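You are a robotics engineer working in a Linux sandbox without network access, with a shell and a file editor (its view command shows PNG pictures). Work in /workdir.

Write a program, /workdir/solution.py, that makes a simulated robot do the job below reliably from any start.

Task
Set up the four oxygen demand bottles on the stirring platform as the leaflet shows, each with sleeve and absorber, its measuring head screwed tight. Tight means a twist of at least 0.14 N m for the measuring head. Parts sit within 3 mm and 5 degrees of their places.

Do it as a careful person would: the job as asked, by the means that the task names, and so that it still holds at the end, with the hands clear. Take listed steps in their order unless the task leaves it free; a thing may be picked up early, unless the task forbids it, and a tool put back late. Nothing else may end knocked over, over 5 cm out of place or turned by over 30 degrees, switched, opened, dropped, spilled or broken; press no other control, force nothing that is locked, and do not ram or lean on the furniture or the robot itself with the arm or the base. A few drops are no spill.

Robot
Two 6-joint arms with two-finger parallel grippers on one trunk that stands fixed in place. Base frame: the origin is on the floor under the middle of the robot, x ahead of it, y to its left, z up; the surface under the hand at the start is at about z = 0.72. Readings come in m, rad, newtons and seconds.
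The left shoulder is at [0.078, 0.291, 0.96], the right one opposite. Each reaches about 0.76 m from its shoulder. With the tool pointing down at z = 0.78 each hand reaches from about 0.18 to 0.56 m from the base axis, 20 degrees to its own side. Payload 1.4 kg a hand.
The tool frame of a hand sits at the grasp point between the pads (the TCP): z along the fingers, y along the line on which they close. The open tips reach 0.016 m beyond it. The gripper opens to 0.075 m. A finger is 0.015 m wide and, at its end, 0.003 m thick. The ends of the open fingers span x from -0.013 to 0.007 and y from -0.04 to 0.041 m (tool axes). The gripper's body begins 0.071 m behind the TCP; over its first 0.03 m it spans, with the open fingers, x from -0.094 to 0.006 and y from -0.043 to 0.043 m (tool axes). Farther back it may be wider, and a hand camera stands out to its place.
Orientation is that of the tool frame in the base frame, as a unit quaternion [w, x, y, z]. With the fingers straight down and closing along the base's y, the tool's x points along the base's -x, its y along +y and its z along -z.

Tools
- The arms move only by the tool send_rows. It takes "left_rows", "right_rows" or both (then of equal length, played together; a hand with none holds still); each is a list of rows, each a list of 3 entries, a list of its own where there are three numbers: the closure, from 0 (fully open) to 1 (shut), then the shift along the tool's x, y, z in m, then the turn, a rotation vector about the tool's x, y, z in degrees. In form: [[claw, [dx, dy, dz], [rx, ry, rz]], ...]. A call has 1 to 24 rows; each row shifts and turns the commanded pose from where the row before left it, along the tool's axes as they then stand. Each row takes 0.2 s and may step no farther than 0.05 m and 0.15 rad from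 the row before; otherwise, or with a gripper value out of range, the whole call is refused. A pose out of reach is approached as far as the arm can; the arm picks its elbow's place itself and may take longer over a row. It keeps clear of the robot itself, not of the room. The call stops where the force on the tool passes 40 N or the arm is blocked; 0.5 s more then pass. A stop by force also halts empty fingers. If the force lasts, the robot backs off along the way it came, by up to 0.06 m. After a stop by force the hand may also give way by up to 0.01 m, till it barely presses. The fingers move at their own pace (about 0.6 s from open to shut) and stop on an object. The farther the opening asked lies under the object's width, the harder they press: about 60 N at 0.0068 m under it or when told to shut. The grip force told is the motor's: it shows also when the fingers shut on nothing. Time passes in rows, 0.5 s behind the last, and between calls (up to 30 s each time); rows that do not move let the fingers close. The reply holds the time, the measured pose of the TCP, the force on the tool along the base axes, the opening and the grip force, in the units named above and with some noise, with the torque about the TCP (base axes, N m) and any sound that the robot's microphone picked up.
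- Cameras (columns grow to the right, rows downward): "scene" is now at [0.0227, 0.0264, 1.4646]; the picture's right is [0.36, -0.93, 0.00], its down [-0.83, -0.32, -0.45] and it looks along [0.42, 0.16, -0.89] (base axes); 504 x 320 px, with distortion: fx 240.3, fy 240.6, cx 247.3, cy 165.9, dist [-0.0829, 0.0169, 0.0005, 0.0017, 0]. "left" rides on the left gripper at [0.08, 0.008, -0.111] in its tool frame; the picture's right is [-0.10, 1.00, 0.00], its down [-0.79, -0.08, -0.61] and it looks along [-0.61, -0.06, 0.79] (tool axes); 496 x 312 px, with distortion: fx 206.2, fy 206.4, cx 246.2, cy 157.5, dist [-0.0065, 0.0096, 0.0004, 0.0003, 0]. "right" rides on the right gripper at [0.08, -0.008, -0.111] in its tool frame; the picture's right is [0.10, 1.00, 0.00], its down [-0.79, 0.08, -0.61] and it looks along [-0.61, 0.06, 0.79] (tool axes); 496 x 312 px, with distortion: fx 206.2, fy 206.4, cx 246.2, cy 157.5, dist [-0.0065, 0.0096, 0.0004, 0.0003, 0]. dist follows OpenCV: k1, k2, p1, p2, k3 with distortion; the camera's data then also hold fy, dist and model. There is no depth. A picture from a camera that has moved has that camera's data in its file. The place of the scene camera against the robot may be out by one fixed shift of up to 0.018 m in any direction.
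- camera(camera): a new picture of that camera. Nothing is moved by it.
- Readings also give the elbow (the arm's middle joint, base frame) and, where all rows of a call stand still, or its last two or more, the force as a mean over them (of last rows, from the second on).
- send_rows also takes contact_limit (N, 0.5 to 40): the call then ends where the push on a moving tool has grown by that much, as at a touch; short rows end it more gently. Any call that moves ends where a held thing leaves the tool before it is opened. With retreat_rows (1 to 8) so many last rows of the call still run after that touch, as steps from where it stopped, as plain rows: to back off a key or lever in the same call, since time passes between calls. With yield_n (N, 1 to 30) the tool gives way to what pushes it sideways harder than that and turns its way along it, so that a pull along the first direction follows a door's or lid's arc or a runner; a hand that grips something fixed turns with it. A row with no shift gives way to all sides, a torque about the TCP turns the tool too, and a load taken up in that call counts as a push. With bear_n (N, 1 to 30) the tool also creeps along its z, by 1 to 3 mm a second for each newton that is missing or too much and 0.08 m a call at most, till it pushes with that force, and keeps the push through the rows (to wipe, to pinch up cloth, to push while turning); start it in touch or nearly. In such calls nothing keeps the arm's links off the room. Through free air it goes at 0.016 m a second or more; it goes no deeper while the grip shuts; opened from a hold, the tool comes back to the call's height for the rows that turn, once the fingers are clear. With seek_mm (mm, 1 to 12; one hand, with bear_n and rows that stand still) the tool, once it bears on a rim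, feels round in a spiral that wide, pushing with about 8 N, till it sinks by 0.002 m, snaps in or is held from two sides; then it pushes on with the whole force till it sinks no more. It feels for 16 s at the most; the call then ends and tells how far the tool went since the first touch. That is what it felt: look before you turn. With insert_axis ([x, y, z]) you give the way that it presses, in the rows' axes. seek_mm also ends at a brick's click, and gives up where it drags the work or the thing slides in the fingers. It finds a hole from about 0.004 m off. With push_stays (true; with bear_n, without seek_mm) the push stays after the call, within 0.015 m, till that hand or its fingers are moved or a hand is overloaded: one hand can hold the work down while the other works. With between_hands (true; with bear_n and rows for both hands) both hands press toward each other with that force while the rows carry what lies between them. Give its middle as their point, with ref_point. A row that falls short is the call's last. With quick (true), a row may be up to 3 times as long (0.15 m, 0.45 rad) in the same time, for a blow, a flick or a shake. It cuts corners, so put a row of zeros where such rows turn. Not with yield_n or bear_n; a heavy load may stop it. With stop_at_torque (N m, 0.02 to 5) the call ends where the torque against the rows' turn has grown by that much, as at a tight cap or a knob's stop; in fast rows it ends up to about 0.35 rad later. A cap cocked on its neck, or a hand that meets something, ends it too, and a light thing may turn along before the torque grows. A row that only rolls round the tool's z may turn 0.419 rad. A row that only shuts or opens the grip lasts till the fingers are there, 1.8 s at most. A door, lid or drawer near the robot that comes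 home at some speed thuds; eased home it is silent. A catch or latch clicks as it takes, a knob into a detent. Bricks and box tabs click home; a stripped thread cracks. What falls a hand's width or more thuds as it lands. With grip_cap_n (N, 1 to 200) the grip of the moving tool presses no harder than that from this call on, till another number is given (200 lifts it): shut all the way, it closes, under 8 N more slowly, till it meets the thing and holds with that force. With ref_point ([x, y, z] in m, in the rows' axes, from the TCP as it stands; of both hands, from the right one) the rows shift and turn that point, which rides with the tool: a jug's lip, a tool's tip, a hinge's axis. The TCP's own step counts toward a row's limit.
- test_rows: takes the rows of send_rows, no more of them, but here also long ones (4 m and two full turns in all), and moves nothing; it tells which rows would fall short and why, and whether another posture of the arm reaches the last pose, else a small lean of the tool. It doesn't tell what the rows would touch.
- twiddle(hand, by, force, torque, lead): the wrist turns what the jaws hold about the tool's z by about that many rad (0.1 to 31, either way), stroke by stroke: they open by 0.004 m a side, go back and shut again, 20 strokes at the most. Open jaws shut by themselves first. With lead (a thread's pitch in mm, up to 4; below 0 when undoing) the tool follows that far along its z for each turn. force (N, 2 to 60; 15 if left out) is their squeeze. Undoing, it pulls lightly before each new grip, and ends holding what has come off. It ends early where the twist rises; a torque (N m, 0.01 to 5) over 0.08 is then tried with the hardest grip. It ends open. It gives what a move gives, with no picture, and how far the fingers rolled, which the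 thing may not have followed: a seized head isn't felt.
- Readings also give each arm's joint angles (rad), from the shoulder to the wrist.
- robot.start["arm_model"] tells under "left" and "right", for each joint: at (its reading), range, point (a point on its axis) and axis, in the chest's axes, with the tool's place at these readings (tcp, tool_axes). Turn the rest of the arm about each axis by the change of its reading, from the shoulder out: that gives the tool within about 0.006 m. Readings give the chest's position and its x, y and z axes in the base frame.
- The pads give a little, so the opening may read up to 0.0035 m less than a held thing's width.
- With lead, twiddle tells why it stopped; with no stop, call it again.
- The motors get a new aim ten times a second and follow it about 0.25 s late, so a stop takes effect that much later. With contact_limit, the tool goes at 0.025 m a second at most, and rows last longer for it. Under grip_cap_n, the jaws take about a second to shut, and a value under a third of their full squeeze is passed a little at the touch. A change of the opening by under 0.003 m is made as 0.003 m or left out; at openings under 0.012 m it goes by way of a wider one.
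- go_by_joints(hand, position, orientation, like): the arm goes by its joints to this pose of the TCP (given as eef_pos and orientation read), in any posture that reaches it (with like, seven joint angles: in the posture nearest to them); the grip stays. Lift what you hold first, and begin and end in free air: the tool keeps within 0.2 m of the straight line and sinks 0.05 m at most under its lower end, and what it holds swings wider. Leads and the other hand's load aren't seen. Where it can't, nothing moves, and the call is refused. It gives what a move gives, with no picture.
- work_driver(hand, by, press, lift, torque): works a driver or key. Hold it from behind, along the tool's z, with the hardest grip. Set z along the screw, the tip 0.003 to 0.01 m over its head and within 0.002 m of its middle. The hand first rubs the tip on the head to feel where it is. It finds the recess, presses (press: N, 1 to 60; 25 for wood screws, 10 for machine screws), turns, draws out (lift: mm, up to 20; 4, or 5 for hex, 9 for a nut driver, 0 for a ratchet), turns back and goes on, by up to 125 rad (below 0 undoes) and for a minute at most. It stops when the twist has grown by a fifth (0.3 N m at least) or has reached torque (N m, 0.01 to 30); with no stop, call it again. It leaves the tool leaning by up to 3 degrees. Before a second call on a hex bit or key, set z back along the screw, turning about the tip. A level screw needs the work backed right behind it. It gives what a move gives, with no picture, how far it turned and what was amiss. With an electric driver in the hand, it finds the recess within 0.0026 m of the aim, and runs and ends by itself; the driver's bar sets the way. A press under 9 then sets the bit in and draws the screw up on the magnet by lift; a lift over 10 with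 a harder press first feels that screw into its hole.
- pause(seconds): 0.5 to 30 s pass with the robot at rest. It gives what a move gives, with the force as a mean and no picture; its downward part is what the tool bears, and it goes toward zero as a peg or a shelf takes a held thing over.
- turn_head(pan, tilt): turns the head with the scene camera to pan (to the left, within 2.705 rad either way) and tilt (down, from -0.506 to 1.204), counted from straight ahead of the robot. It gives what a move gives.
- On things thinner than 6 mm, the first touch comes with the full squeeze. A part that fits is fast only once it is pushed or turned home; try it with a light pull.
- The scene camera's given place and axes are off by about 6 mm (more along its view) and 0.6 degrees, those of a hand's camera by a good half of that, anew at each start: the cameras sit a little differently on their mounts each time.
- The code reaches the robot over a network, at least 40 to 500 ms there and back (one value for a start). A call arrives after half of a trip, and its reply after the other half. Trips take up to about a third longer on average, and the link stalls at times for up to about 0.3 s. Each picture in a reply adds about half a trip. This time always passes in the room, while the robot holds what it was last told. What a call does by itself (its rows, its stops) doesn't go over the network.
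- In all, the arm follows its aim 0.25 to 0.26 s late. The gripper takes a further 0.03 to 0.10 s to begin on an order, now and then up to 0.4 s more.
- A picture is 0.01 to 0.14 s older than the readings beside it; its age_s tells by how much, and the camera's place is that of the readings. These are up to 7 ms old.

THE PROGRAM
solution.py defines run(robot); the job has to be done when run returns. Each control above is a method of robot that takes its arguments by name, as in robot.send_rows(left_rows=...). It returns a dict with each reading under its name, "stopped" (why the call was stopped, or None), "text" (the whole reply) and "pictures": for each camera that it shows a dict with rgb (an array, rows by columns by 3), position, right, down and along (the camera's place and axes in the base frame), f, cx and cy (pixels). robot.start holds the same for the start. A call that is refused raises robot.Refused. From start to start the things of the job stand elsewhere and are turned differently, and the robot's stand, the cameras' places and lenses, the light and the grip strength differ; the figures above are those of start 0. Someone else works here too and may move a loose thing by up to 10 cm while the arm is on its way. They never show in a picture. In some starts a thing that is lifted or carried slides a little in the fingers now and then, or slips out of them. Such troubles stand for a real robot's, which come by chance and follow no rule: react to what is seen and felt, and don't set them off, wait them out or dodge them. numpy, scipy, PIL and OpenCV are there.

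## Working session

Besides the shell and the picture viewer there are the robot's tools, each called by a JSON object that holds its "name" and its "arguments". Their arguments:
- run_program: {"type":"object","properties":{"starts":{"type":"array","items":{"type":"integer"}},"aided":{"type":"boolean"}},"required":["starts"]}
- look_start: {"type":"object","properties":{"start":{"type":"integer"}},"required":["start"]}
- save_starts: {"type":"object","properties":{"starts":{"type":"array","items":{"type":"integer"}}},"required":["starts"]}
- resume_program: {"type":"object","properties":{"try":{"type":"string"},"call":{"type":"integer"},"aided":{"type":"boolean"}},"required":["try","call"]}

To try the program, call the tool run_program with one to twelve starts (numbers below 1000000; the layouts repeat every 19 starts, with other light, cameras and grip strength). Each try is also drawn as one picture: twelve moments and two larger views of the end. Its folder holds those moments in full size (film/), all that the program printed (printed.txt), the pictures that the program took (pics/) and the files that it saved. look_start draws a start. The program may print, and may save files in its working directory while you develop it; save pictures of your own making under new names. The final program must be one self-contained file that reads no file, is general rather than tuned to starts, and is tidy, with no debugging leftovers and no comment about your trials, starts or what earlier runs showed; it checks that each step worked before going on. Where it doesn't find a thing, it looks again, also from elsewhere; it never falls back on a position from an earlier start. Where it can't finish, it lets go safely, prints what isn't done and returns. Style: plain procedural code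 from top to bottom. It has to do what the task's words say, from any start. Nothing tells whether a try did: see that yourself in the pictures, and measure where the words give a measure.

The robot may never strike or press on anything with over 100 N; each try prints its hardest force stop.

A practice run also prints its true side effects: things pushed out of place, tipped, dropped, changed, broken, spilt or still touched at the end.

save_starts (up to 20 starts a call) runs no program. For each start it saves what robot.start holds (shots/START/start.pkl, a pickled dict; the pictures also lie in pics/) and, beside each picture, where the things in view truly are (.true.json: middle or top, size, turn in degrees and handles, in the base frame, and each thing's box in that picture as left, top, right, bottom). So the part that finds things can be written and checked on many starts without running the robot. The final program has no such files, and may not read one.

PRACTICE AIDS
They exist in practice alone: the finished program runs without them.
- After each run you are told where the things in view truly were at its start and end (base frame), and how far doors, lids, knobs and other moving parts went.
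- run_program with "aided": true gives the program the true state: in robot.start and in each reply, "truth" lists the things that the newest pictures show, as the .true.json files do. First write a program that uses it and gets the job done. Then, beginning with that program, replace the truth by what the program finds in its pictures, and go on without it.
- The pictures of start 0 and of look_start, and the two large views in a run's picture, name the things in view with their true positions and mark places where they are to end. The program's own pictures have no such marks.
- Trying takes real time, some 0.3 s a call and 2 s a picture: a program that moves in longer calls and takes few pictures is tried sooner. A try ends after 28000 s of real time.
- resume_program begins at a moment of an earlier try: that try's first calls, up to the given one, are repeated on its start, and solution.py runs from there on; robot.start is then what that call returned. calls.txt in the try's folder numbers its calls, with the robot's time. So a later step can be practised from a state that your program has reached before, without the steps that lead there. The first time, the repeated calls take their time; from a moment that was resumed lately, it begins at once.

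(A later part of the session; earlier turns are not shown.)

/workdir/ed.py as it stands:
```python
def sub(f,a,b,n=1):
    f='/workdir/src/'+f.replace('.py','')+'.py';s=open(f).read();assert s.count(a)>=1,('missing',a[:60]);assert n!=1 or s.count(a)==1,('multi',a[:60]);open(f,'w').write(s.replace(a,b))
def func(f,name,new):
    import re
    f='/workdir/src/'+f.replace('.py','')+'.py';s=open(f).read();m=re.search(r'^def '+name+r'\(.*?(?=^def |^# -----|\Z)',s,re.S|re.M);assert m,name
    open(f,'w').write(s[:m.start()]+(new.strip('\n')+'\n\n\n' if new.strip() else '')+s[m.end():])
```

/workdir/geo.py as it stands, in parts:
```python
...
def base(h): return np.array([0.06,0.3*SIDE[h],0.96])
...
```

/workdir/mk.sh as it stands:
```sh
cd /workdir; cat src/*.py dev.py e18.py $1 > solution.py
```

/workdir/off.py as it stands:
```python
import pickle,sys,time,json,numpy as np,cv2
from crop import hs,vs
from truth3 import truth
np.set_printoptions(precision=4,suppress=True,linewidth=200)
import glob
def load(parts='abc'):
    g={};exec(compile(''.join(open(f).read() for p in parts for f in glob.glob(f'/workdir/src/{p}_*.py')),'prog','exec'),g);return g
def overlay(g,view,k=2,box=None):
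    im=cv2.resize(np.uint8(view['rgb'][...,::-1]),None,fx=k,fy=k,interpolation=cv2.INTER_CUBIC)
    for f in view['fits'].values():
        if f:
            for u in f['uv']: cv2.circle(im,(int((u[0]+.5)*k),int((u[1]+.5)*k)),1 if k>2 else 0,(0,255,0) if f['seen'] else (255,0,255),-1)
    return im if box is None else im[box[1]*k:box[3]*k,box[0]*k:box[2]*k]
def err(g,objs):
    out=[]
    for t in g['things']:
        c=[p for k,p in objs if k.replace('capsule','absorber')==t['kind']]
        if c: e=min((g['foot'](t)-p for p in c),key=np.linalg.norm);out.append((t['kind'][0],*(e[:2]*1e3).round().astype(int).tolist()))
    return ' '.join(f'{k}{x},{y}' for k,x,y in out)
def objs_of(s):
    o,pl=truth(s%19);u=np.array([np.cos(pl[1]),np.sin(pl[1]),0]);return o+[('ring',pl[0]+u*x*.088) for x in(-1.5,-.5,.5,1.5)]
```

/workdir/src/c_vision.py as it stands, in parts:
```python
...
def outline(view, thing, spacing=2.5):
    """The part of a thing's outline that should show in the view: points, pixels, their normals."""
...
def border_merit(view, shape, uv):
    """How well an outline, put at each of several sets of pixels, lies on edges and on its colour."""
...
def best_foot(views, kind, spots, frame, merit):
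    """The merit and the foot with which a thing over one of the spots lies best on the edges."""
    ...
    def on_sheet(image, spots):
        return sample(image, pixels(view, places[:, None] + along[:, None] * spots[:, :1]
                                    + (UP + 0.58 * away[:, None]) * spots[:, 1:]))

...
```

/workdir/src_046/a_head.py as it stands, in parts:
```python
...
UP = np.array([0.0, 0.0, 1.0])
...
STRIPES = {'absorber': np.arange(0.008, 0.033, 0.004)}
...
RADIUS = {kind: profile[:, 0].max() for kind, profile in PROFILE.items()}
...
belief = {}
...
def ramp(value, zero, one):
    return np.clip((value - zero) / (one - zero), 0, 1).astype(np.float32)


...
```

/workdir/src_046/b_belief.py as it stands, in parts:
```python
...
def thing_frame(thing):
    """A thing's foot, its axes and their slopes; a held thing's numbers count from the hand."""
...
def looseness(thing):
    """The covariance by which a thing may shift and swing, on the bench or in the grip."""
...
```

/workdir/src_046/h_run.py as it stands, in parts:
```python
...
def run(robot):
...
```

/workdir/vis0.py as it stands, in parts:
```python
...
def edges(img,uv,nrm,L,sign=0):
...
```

```bash
cd /workdir && sed -n 371,700p src/c_vision.py
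```

```text
    """Update the filter with all that a fresh view shows: first what stands, then what is held."""
    before = belief['mean'].copy(), belief['cov'].copy()
    view['balls'] = [whole_arm(hand) for hand in SIDE if hand != view['camera']]
    view['bodies'] = [(thing, body_frame(thing)) for thing in things]
    align(view)
    for thing in sorted(things, key=lambda t: (bool(t['hand']), KINDS.index(t['kind']))):
        view['fits'][id(thing)] = measure(view, thing)
    seen = [fit['seen'] for fit in view['fits'].values() if fit]
    view['trusted'] = sum(seen) >= 0.4 * len(seen)
    if not view['trusted']:
        belief['mean'], belief['cov'] = before
    for thing in things if view['trusted'] else []:
        fit = view['fits'][id(thing)]
        if fit and fit['seen']:
            thing['missed'] = 0
        elif fit and fit['share'] > 0.6 and len(fit['uv']) > 20:
            thing['missed'] += 1
    view['eye'], view['axes'], _ = camera_frame(view)
    return view


def photograph(camera):
    return new_view(camera, job['robot'].camera(camera=camera)['pictures'][camera])


def look(camera):
    return digest(photograph(camera))


def shows(view, thing):
    fit = view['fits'].get(id(thing))
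    return bool(view['trusted'] and fit and fit['seen'])


def shown(marks, cameras):
    """Look with each of the cameras; whether any of these things shows in any picture."""
    views = [look(camera) for camera in cameras]
    return any(shows(view, thing) for view in views for thing in marks)


# ---------------------------------------------------------------- finding things

def stencil(kind, axis):
    """A colour, spots (toward the eye, sideways, along) where a thing has it, and spots beside them."""
    radius, height = RADIUS[kind], HEIGHT[kind]
    circle = heading(np.arange(12) * np.pi / 6)
    if kind == 'ring':
        return kind, circle * 0.033 + UP * height, np.vstack([circle * 0.014, circle[3::6] * 0.044])
    if kind == 'absorber' and upright(axis):
        return kind, circle[::3] * 0.002 + UP * 0.048, circle[2:11] * [0.018, 0.012, 0] + UP * 0.048
    if kind == 'head' and not upright(axis):
        front = heading(np.arange(-3, 4) * np.pi / 6)
        return 'collar', front * 0.0215 + UP * 0.007, np.vstack([
            front[::6] * 0.031 + UP * 0.007, front[1::2] * radius + UP * 0.036, front[2:5] * 0.005 - UP * 0.018])
    levels = np.linspace(0.55 if kind == 'head' else 0.15, 0.9, 4) * height
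    widths = {'bottle': [0.017, 0.017, 0.017, 0.007], 'sleeve': [0.005, 0.005, 0.007, 0.008],
              'head': [0.018] * 4, 'absorber': [0.002] * 4}[kind]
    inside = [[w * (k == 0), k * w, z] for z, w in zip(levels, widths) for k in (-1, 0, 1)]
    outside = [[0, k * (radius + 0.007), z] for z in levels for k in (-1, 1)]
    reach = radius + 0.01 if upright(axis) else 0.0
    outside += [[sign * reach, k * radius / 2, z - sign * (radius + 0.01 - reach)] for k in (-1, 1)
                for sign, z in ((1, 0), (-1, height))]
    return kind, np.array(inside), np.array(outside)


def unexplained(view, known):
    """A mask of the pixels that show neither the robot's own hand nor one of the known things."""
    mask = view['free'].copy()
    circle = heading(np.arange(12) * np.pi / 6)
    for thing in known:
        (place, axes), profile = body_frame(thing), PROFILE[thing['kind']]
        if (place - view['eye']) @ view['axes'][:, 2] > 0.05:
            rims = circle[:, None] * (profile[:, :1] + 0.002) + UP * profile[:, 1:]
            blank_out(mask, pixels(view, place + rims @ axes.T))
    return mask


def likeness(views, kind, spots, frames):
    """How much the views look as if a thing of this kind rested with each frame over each spot."""
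    sums = np.zeros((len(frames), 2, 2, len(spots)))
    for view in views:
        mask = unexplained(view, things)
        usable = ~hidden_by_robot(view, spots + UP * HEIGHT[kind] / 2)
        for frame, totals in zip(frames, sums):
            axis = frame[:, 2]
            feet = resting_feet(kind, spots, axis)[:, None]
            sideways = unit(np.cross(axis, view['eye'] - feet))
            colour, *patterns = stencil(kind, axis)
            for pattern, total in zip(patterns, totals):
                uv = pixels(view, feet + np.cross(sideways, axis) * pattern[:, :1]
                            + sideways * pattern[:, 1:2] + axis * pattern[:, 2:])
                weights = sample(mask, uv) * usable[:, None]
                total += [(weights * sample(view['maps'][colour], uv)).mean(1), weights.mean(1)]
    inside = sums[:, 0, 0] / (sums[:, 0, 1] + 0.15)
    outside = (sums[:, 1, 0] + 0.1) / (sums[:, 1, 1] + 0.15)
    return inside - outside


def add_thing(kind, place, frame):
    """Enter a new thing; its place is as far out as the scene camera's pose is."""
    at = belief['spare'].pop() if belief['spare'] else new_unknowns(np.zeros(5), np.zeros(5))
    eye, _, slopes = camera_frame(job['overview'])
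    ray = place - eye
    things.append({'kind': kind, 'at': at, 'missed': 0})
    rest_at(things[-1], place, frame, [0.005, 0.005, 0.0002, 0.001],
            (np.eye(3) - np.outer(ray, UP) / ray[2]) @ carried(slopes, ray)[:3])
    return things[-1]


def forget(thing):
    """Strike a thing off the map, and whatever sits on it."""
    for other in [other for other in things if other['on'] is thing]:
        forget(other)
    things[:] = [other for other in things if other is not thing]
    belief['spare'].append(thing['at'])


def confirmed(views, thing):
    """Whether at least half of the views that have a newly found thing in sight show its outline."""
    scores = []
    for view in views:
        shape = outline(view, thing)
        if shape and shape['share'] > 0.5:
            shifts = np.broadcast_to(np.eye(2), (len(shape['uv']), 2, 2))
            shift, _, _, support = fit_edges(view, shape, shifts, 2 * np.eye(2), np.zeros(2))
            scores.append(fit_score(view, shape, shape['uv'] + shift, support))
    return bool(scores) and sorted(scores)[len(scores) // 2] > 0.7


def likely_spots(views, kind, cues):
    """The spots within reach near which some view has one of these colours at its height."""
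    step = 0.0025 if kind == 'absorber' else 0.005
    x, y = np.meshgrid(np.arange(0.08, 0.86, step), np.arange(-0.6, 0.85, step))
    spots = np.stack([x.ravel(), y.ravel(), np.full(x.size, LEVEL[kind])], 1)
    spots = spots[np.minimum(*[distance(spots, shoulder(hand)) for hand in SIDE]) < 0.79]
    hint = 0
    for view, (colour, height) in itertools.product(views, cues):
        view['eye'], view['axes'], _ = camera_frame(view)
        near = cv2.dilate(view['maps'][colour] * view['free'], np.ones((21, 21)))
        hint += sample(near, pixels(view, spots + UP * height))
    return spots[hint > 0.6]


def untaken(kind, spots):
    """Which spots neither the leaflet nor a known thing takes up."""
    return ((box_gap(spots[:, None], 0.8 * RADIUS[kind], occupied()) > 0)
            & (box_gap(spots[:, None], 0.0, job['leaflet']) > -0.005))


def best_foot(views, kind, spots, frame, merit):
    """The merit and the foot with which a thing over one of the spots lies best on the edges."""
    feet = resting_feet(kind, spots, frame[:, 2])
    thing = add_thing(kind, feet[merit.argmax()], frame)
    shifts = feet[:, None] - foot(thing)
    borders = [border_merit(view, shape, pixels(view, shape['points'] + shifts))
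               for view in views if (shape := outline(view, thing))]
    forget(thing)
    merit = merit + 2 * sum(borders) / max(len(borders), 1)
    return merit.max(), feet[merit.argmax()]


def detect(views, kind, least):
    """Add the best candidates for the missing things of a kind, which stand upright."""
    spots = likely_spots(views, kind, [(kind, 0.8 * HEIGHT[kind])])
    for _ in range(20):
        spots = spots[untaken(kind, spots)]
        if len(every(kind)) == 4 or not len(spots):
            return
        merit = likeness(views, kind, spots, [np.eye(3)])[0]
        spots, merit = spots[merit > least / 2], merit[merit > least / 2]
        if kind == 'absorber':
            rivals = np.vstack([spots] + [foot(thing) for thing in loose(kind)])
            in_row = np.abs(distance(spots[:, None], rivals) - 0.042) < 0.003
            backing = (in_row * np.r_[merit, [0.8] * len(loose(kind))]).max(1, initial=0)
            merit = (2 * merit + backing) / 3
        if merit.max(initial=0) < least:
            return
        near = distance(spots, spots[merit.argmax()]) < 2.2 * RADIUS[kind]
        place = best_foot(views, kind, spots[near], np.eye(3), merit[near])[1]
        thing = add_thing(kind, place, np.eye(3))
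        if not confirmed(views, thing):
            spots = spots[~near | (distance(spots, place) > 0.03)]
            forget(thing)


def unchanged(spots):
    """Which spots held no part at the start, and are seen from the head to look as they did then."""
    if 'homes' not in job:
        return np.zeros(len(spots), bool)
    view, points = job['overview'], spots + UP * 0.015
    change = cv2.GaussianBlur(np.log((view['rgb'] + 10) / (job['first picture'] + 10)), (0, 0), 1.2)
    change = np.maximum(np.abs(change).max(2), 1 - unexplained(view, things))
    calm = np.float32(cv2.dilate(change, np.ones((7, 7))) < 0.1)
    return ((sample(calm, pixels(view, points)) > 0.5) & ~hidden_by_robot(view, points)
            & (distance(spots[:, None], job['homes']).min(1) > 0.03))


def darker_at_foot(view, absorber):
    """Whether an absorber looks darker toward its foot, where its stripes are, than toward its top."""
    place, axis = foot_and_axis(absorber)
    steps = np.arange(0.007, 0.017, 0.0005)
    facing = unit(np.cross(np.cross(axis, view['eye'] - place), axis)) * RADIUS['absorber']
    points = place + facing + np.multiply.outer([steps, HEIGHT['absorber'] - steps], axis)
    return np.less(*sample(view['rgb'], pixels(view, points)).mean((1, 2)))


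def trial(views, kind, place, frame):
    """Fit a thing near this pose to all the views, but leave the filter; its score and its pose."""
    thing = add_thing(kind, place, frame)
    before = belief['mean'].copy(), belief['cov'].copy()
    fits = [(view, fit) for view in views if (fit := measure(view, thing)) and fit['share'] > 0.5]
    place, axis = foot_and_axis(thing)
    if kind == 'absorber' and not upright(axis):
        if sum(darker_at_foot(view, thing) - 0.5 for view, fit in fits if fit['seen']) < 0:
            place, axis = place + axis * HEIGHT[kind], -axis
    belief['mean'], belief['cov'] = before
    forget(thing)
    for view in views:
        view['eye'], view['axes'], _ = camera_frame(view)
    if abs(axis[2]) < 0.9:
        frame = tool(np.arctan2(axis[1], axis[0]), np.arccos(-frame[2, 2]))
    return sum(fit['score'] for _, fit in fits) / (len(fits) + 0.25), place, frame


def best_fit(views, kind, spots):
    """The score, foot and frame with which a thing over these spots, upright or fallen, fits best."""
    frames = [np.eye(3)] + fallen_frames(kind, 10)
    merits = likeness(views, kind, spots, frames)
    options = [(*best_foot(views, kind, spots, frame, merit), frame) for frame, merit in zip(frames, merits)
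               if merit.max() > 0.6 * merits.max() or abs(frame[2, 2]) > 0.9]
    trials = []
    for _, place, frame in sorted(options, key=lambda option: -option[0]):
        fresh = all(frame[:, 2] @ other[:, 2] < 0.8 for _, _, other in trials)
        if fresh and len(trials) < 3 or abs(frame[2, 2]) > 0.9:
            trials.append(trial(views, kind, place, frame))
    return max(trials, key=lambda option: option[0])


def row_of(kind):
    """The middle of a row of things and its heading, which points to the robot's left."""
    places = np.array([foot(thing) for thing in every(kind)])
    along = np.linalg.svd(places - places.mean(0))[2][0]
    return places.mean(0), np.arctan2(along[1], along[0]) % np.pi


def stand_of(kind, half_length, half_width):
    """A list of the box, if it is known, in which a row of four things stands."""
    if len(every(kind)) < 4:
        return []
    middle, angle = row_of(kind)
    return [[middle[0], middle[1], angle, half_length, half_width, 0.0, TABLE + 0.028]]


def find_leaflet(view):
    """The leaflet that leans back behind the platform, as boxes that the hands must keep out of."""
    middle, angle = row_of('ring')
    grid = np.meshgrid(np.arange(0.06, 0.45, 0.008), np.arange(-0.3, 0.3, 0.01), np.arange(-0.4, 0.41, 0.04))
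    back, side, turn = [values.ravel() for values in grid]
    places = (middle * [1, 1, 0] + UP * TABLE + np.outer(back, heading(angle - np.pi / 2))
              + np.outer(side, heading(angle)))
    along, away = heading(angle + turn), heading(angle + turn - np.pi / 2)

    def on_sheet(image, spots):
        return sample(image, pixels(view, places[:, None] + along[:, None] * spots[:, :1]
                                    + (UP + 0.58 * away[:, None]) * spots[:, 1:]))

    rim = np.array([(s, z) for s in np.linspace(-1, 1, 7) for z in np.linspace(-1, 1, 7)
                    if (abs(s) == 1) != (abs(z) == 1)])
    outward, rim = np.trunc(rim), rim * [0.21, 0.1325] + [0, 0.1325]
    paper = cv2.morphologyEx(view['rgb'], cv2.MORPH_CLOSE, np.ones((5, 5)))
    edge = np.linalg.norm(on_sheet(paper, rim - 0.007 * outward) - on_sheet(paper, rim + 0.007 * outward), axis=-1)
    ink = cv2.GaussianBlur(ramp((paper - view['rgb']).mean(2), 10, 40), (0, 0), 3)
    inked = np.minimum(on_sheet(ink, rim - 0.04 * outward), 0.15) / 0.15
    merit = (edge / (edge + 20) + 0.5 * inked).mean(1)
    best = merit.argmax()
    if merit[best] < 0.85:
        return []
    return [[*(places[best] + away[best] * (0.1 + 0.58 * rise / 2))[:2], angle + turn[best], 0.18,
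             0.07 - 0.58 * rise / 2, 0.03, TABLE + rise + 0.07] for rise in (0.0, 0.07, 0.14, 0.21)]


def find_holder(view):
    """A list of the box, if it shows, of the empty block that has a row of four dark holes."""
    light, free = np.log(view['rgb'].mean(2) + 4), unexplained(view, things)
    circle = heading(np.arange(8) * np.pi / 4)

    def darkness(spots):
        hole, rim = [pixels(view, spots[..., None, :] + circle * r) for r in (0.007, 0.015)]
        step = (sample(light, rim) - sample(light, hole)) * sample(free, hole)
        return np.minimum(step.mean(-1), step.min(-1) + 0.3)

    x, y = np.meshgrid(np.arange(0.15, 0.7, 0.003), np.arange(-0.2, 0.5, 0.003))
    spots = np.stack([x.ravel(), y.ravel(), np.full(x.size, TABLE + 0.024)], 1)
    spots, angles = spots[np.argsort(-darkness(spots))[:300]], np.arange(0, 2 * np.pi, 0.02)
    holes = spots[:, None, None] + heading(angles)[:, None] * 0.05 * np.arange(4)[:, None]
    merit = np.sqrt(np.maximum(darkness(holes), 0)).mean(-1)
    best = np.unravel_index(merit.argmax(), merit.shape)
    middle = holes[best].mean(0)
    return [[*middle[:2], angles[best[1]], 0.1, 0.02, 0.001, middle[2]]] * int(merit[best] > 0.55)


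def posts(kind, place, axis=UP):
    """The boxes that a part takes up."""
    radius, half = RADIUS[kind], HEIGHT[kind] / 2
    if not upright(axis):
        x, y, z = place + axis * half
        return [[x, y, np.arctan2(axis[1], axis[0]), (half - radius / 2) * np.hypot(*axis[:2]), 0, radius,
                 z + max(radius, -axis[2] * half)]]
    steps = [(0.028, 0.09), (0.022, 0.1), (0.016, 0.125)] if kind == 'bottle' else [(radius, 2 * half)]
    return [[place[0], place[1], 0, 0, 0, radius, place[2] + top] for radius, top in steps]


def occupied(clear_at=()):
    """Boxes for the platform and for the things that rest somewhere, but for those at some places."""
    boxes = stand_of('ring', 0.185, 0.055)
    for thing in things:
        if not thing['hand'] and all(distance(foot(thing), place) > 0.02 for place in clear_at):
            boxes += posts(thing['kind'], foot(thing), thing['frame'][:, 2])
    return boxes


def obstacles(clear_at=()):
    return BODY + job['leaflet'] + job['racks'] + occupied(clear_at)
```

```bash
cd /workdir && cp -r src src_047 && cat > tidy1.py <<'EOF'
from ed import sub
sub('a_head','''sleeves; then each head is run down its thread and tightened while the other hand holds the bottle.
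"""''','''sleeves; then each head is run down its thread and tightened, where there is room with the other
hand holding the bottle. A part that is moved or falls is looked for and taken up again.
"""''')
sub('a_head',"""FIT = {kind: dict(zip(('on', 'clear', 'rim', 'let go', 'rest', 'aside'), values)) for kind, values in {
    'bottle': ('ring', 0.014, 0.014, -0.002, 0.0, 0.0013),
    'sleeve': ('bottle', 0.125, 0.125, 0.099, 0.091, 0.0012),
    'absorber': ('sleeve', 0.046, 0.046, 0.011, 0.004, 0.0007),
    'head': ('bottle', 0.145, 0.128, 0.116, 0.119, 0.001)}.items()}""",
"""FIT = {kind: dict(zip(('on', 'clear', 'rim', 'let go', 'rest', 'aside'), values))
       for kind, values in {'bottle': ('ring', 0.014, 0.014, -0.002, 0.0, 0.0013),
                            'sleeve': ('bottle', 0.125, 0.125, 0.099, 0.091, 0.0012),
                            'absorber': ('sleeve', 0.046, 0.046, 0.011, 0.004, 0.0007),
                            'head': ('bottle', 0.145, 0.128, 0.116, 0.119, 0.001)}.items()}""")
sub('b_belief','''"""An arm's errors are 6 joint offsets, 6 that change as it moves, and shifts of tool and base."""''','''"""An arm's errors: 6 joint offsets, 6 that change as it moves, shifts of tool and base."""''')
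sub('b_belief',"""    return thing_frame(thing)[0] if thing['hand'] else thing['frame'] @ belief['mean'][thing['at'][:3]]""",
"""    if thing['hand']:
        return thing_frame(thing)[0]
    return thing['frame'] @ belief['mean'][thing['at'][:3]]""")
c='c_vision'
sub(c,"""    left, _, right = np.linalg.svd(np.array([picture['right'], picture['down'], picture['along']]).T)""",
"""    axes = np.array([picture['right'], picture['down'], picture['along']]).T
    left, _, right = np.linalg.svd(axes)""")
sub(c,"""            'sleeve': ramp(red, 0.4, 0.75), 'bottle':""","""            'sleeve': ramp(red, 0.4, 0.75),
            'bottle':""")
sub(c,"Refine the numbers x, which move a shape's pixels by their slopes, till these lie on edges.","Refine x, which moves a shape's pixels by their slopes, till these lie on edges.")
sub(c,"""            rows += [[*(profile[i] + run[i] * (k + 0.5) / count), sign * np.arccos(cos), *facing[i], 0]
                     for k in range(count) for sign in (-1, 1)]""","""            rows += [[*(profile[i] + run[i] * (k + 0.5) / count), angle, *facing[i], 0]
                     for k in range(count) for angle in (-np.arccos(cos), np.arccos(cos))]""")
sub(c,"""            angles = np.linspace(0, 2 * np.pi, max(12, int(2 * np.pi * r / spacing)), endpoint=False)""",
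"""            count = max(12, int(2 * np.pi * r / spacing))
            angles = np.linspace(0, 2 * np.pi, count, endpoint=False)""")
sub(c,"""    rows += [[RADIUS[kind], z, angle, 1, 0, 2] for z in STRIPES.get(kind, []) for angle in (-0.6, 0, 0.6)
             if spacing < 0.0033 * away / np.hypot(away, eye[2] - z)]""","""    rows += [[RADIUS[kind], z, angle, 1, 0, 2] for z in STRIPES.get(kind, [])
             for angle in (-0.6, 0, 0.6) if spacing < 0.0033 * away / np.hypot(away, eye[2] - z)]""")
sub(c,"""    points, tangents, normals = vectors[0] @ axes.T + place, vectors[1] @ axes.T, vectors[2] @ axes.T
""","""    points, tangents, normals = [vector @ axes.T for vector in vectors]
    points = points + place
""")
sub(c,"How much more the inside of an outline at these pixels has its kind's colour than the outside.","How much more an outline at these pixels has its kind's colour inside than outside.")
sub(c,"How well an outline, put at each of several sets of pixels, lies on edges and on its colour.","How well an outline, put at each of several sets of pixels, lies on edges and its colour.")
sub(c,"""    merit = border_merit(view, dict(shape, normals=shape['normals'][some], stripe=shape['stripe'][some]),
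                         shape['uv'][some] + np.einsum('nik,sk->sni', flow[some], starts))""",
"""    thinned = dict(shape, normals=shape['normals'][some], stripe=shape['stripe'][some])
    moved = shape['uv'][some] + np.einsum('nik,sk->sni', flow[some], starts)
    merit = border_merit(view, thinned, moved)""")
sub(c,"""    spread = slopes @ belief['cov'] @ slopes.T
    wide = spread + slopes[:, thing['at']] @ looseness(thing) @ slopes[:, thing['at']].T + 1e-10 * np.eye(6)""",
"""    spread, own = slopes @ belief['cov'] @ slopes.T, slopes[:, thing['at']]
    wide = spread + own @ looseness(thing) @ own.T + 1e-10 * np.eye(6)""")
sub(c,"""    fit['seen'] = fit['score'] > 0.62 and (surprise < 16 or fit['score'] > 0.7 and shape['share'] > 0.5)""",
"""    plain = fit['score'] > 0.7 and shape['share'] > 0.5
    fit['seen'] = plain or fit['score'] > 0.62 and surprise < 16""")
sub(c,"A colour, spots (toward the eye, sideways, along) where a thing has it, and spots beside them.","A colour, spots (toward the eye, sideways, along) where a thing has it, and spots beside.")
sub(c,"""            front[::6] * 0.031 + UP * 0.007, front[1::2] * radius + UP * 0.036, front[2:5] * 0.005 - UP * 0.018])""",
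"""            front[::6] * 0.031 + UP * 0.007, front[1::2] * radius + UP * 0.036,
            front[2:5] * 0.005 - UP * 0.018])""")
sub(c,"Whether at least half of the views that have a newly found thing in sight show its outline.","Whether at least half of the views that have a new thing in sight show its outline.")
sub(c,"Which spots held no part at the start, and are seen from the head to look as they did then.","Which spots held no part at the start, and still look from the head as they did then.")
sub(c,"Whether an absorber looks darker toward its foot, where its stripes are, than toward its top.","Whether an absorber looks darker toward its foot, where its stripes are, than at its top.")
sub(c,"The score, foot and frame with which a thing over these spots, upright or fallen, fits best.","The score, foot and frame of the best fit, upright or fallen, of a thing at these spots.")
sub(c,"""    options = [(*best_foot(views, kind, spots, frame, merit), frame) for frame, merit in zip(frames, merits)
""","""    options = [(*best_foot(views, kind, spots, frame, merit), frame)
               for frame, merit in zip(frames, merits)
""")
sub(c,"""np.arange(-0.3, 0.3, 0.01), np.arange(-0.4, 0.41, 0.04))""","""np.arange(-0.3, 0.3, 0.01),
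                       np.arange(-0.4, 0.41, 0.04))""")
sub(c,"""    edge = np.linalg.norm(on_sheet(paper, rim - 0.007 * outward) - on_sheet(paper, rim + 0.007 * outward), axis=-1)""",
"""    step = on_sheet(paper, rim - 0.007 * outward) - on_sheet(paper, rim + 0.007 * outward)
    edge = np.linalg.norm(step, axis=-1)""")
sub(c,"""        return [[x, y, np.arctan2(axis[1], axis[0]), (half - radius / 2) * np.hypot(*axis[:2]), 0, radius,
                 z + max(radius, -axis[2] * half)]]
    steps = [(0.028, 0.09), (0.022, 0.1), (0.016, 0.125)] if kind == 'bottle' else [(radius, 2 * half)]
""","""        return [[x, y, np.arctan2(axis[1], axis[0]), (half - radius / 2) * np.hypot(*axis[:2]), 0,
                 radius, z + max(radius, -axis[2] * half)]]
    steps = [(radius, 2 * half)]
    if kind == 'bottle':
        steps = [(0.028, 0.09), (0.022, 0.1), (0.016, 0.125)]
""")
sub(c,"Boxes for the platform and for the things that rest somewhere, but for those at some places.","Boxes for the platform and for the things at rest, but for those at some places.")
EOF
python3 tidy1.py && awk 'length>100 {print FILENAME":"FNR": "$0}' src/*.py
```

```text
src/d_motion.py:81:     steps = joints_for(hand, point - np.outer(drop * shares, UP), axes) - joints_for(hand, point, axes)
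src/d_motion.py:171:         wanted = np.minimum(wanted, gaps[end] - 0.002 + np.maximum(away - 0.01, 0) * [0.3, 0.3, 1.5])
src/d_motion.py:209:     """Go to the parking pose by the joints, which also sets right what is known of the arm's aim."""
src/e_plan.py:34:     return place + height[..., None] * axis - x[..., None] * axes[..., 0] - z[..., None] * axes[..., 2], axes
src/e_plan.py:64:             unlike = ((SLANTS[:, None] - slant) / 0.2) ** 2 + ((azimuths - aligned(axis, azimuth)) / 0.3) ** 2
src/e_plan.py:159:     """The hand's pose for pinching a fallen part from any side, with the tips low over the bench."""
src/e_plan.py:211:     polar[:, 3] = (bearing(from_polar(hand, polar)[0], spot) - polar[:, 1] + np.pi) % (2 * np.pi) - np.pi
src/e_plan.py:224:     free = ((box_gap(centres, radii, obstacles()) > 0.035) & (ball_gap(centres, radii, *other) > 0.05)
src/e_plan.py:234:     """The hand's pose for gripping a head on its bottle at some height, short of the head's axis."""
src/e_plan.py:241:     poses = turning_pose(head, bearing(shoulder(hand), foot(head)) + TURNS, TILTS[:, None], height, short)
src/e_plan.py:249:         costs = turning_costs(hand, head, 0.038, 0.0)[0] + 0.2 * TURNS ** 2 + 0.3 * np.abs(TILTS[:, None])
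src/e_plan.py:254:             option = (1.2 * np.log(steps) - worst.min(), (hand, (TILTS[tilt], 0.038, 0.0), *azimuths))
src/e_plan.py:280:     costs = strain(hand, *holding_pose(bottle, *holds.T), gap_of(0.1), obstacles([foot(bottle)]), 0.1)
src/f_survey.py:11:     ('right', [(0.22, 0.3, 0.98, 0, 0.0), (0.34, -0.3, 0.98, 0.5, 0.2), (0.24, -0.7, 0.98, -0.3, 0.0)])]
src/g_handle.py:18:     place[2] = place[2] + FIT[kind]['rest'] if support else resting_feet(kind, place, frame[:, 2])[2]
src/g_handle.py:61:     if not close_in(hand, kind, [part], lambda: grip_pose(kind, *foot_and_axis(part), azimuth, slant),
src/g_handle.py:119:     """Lower the held part into or onto its support; where it lands on the rim, aim a little anew."""
src/g_handle.py:160:     return any(shows(view, thing) for hand in hands for view in close_up(hand, middle_of(thing), thing['kind'] == 'absorber'))
src/g_handle.py:167:             and sample(view['free'], mouth)[0] > 0.99 and sample(view['maps']['sleeve'], mouth)[0] < 0.1)
src/g_handle.py:171:     """Whether some camera shows a part upright in the middle of its support, at the right height."""
src/g_handle.py:254:     """Try to lay a part that can't be gripped squarely out in the open; False if there is no way."""
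src/g_handle.py:296:     return follow(hand, joints_for(hand, points + np.outer(azimuths - start, UP * lead), axes), press)
src/g_handle.py:300:     """Note that a head and its bottle may have shifted together, and that the head may have sunk."""
src/g_handle.py:332:     if not close_in(hand, 'head', [head, head['on']], lambda: turning_pose(head, start, *grip), 0.05):
src/g_handle.py:362:     if holding(holder, 'bottle') and close_in(hand, 'head', [], lambda: turning_pose(head, start, *grip), 0.035):
src/h_run.py:49:     print('Not done: ' + '; '.join(notes) if notes else 'Done: four bottles set up, with their heads tight.')
```

```bash
cd /workdir && sh mk.sh && time python3 sim.py 3 2>&1 | tail -8; cat src/*.py > solution.py; python3 - <<'EOF'
import ast,re
s=open('/workdir/solution.py').read()
t=ast.parse(s)
defs=[n.name for n in t.body if isinstance(n,ast.FunctionDef)]
print(len(defs),len(set(defs)),len(s.splitlines()))
print('unused',[d for d in defs if len(re.findall(r'\b'+d+r'\b',s))<2])
consts=[x.id for n in t.body if isinstance(n,ast.Assign) for tg in n.targets for x in ast.walk(tg) if isinstance(x,ast.Name)]
print('unused const',[d for d in consts if len(re.findall(r'\b'+d+r'\b',s))<2])
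print(re.findall(r'\n{4,}',s), [l for l in s.splitlines() if l!=l.rstrip()])
EOF
```

```text
== 3
Not done: the head at [0.52 0.18] is not known to be tight; the head at [0.52 0.18] is no longer seen on its bottle; the head at [ 0.52 -0.08] is not known to be tight; the head at [ 0.52 -0.08] is no longer seen on its bottle; the head at [0.52 0.01] is not known to be tight; the head at [0.52 0.09] is not known to be tight; the head at [0.52 0.09] is no longer seen on its bottle
calls 1170 cpu 67
4 3 4 0 {'thing': (-0.019, 912), 'body': (0.025, 867), 'table': (0.022, 525), 'arm': (0.015, 1101)} 1534
179 179 2262
unused []
unused const []
[] []
real	1m6.530s
user	1m4.521s
sys	0m2.731s
```

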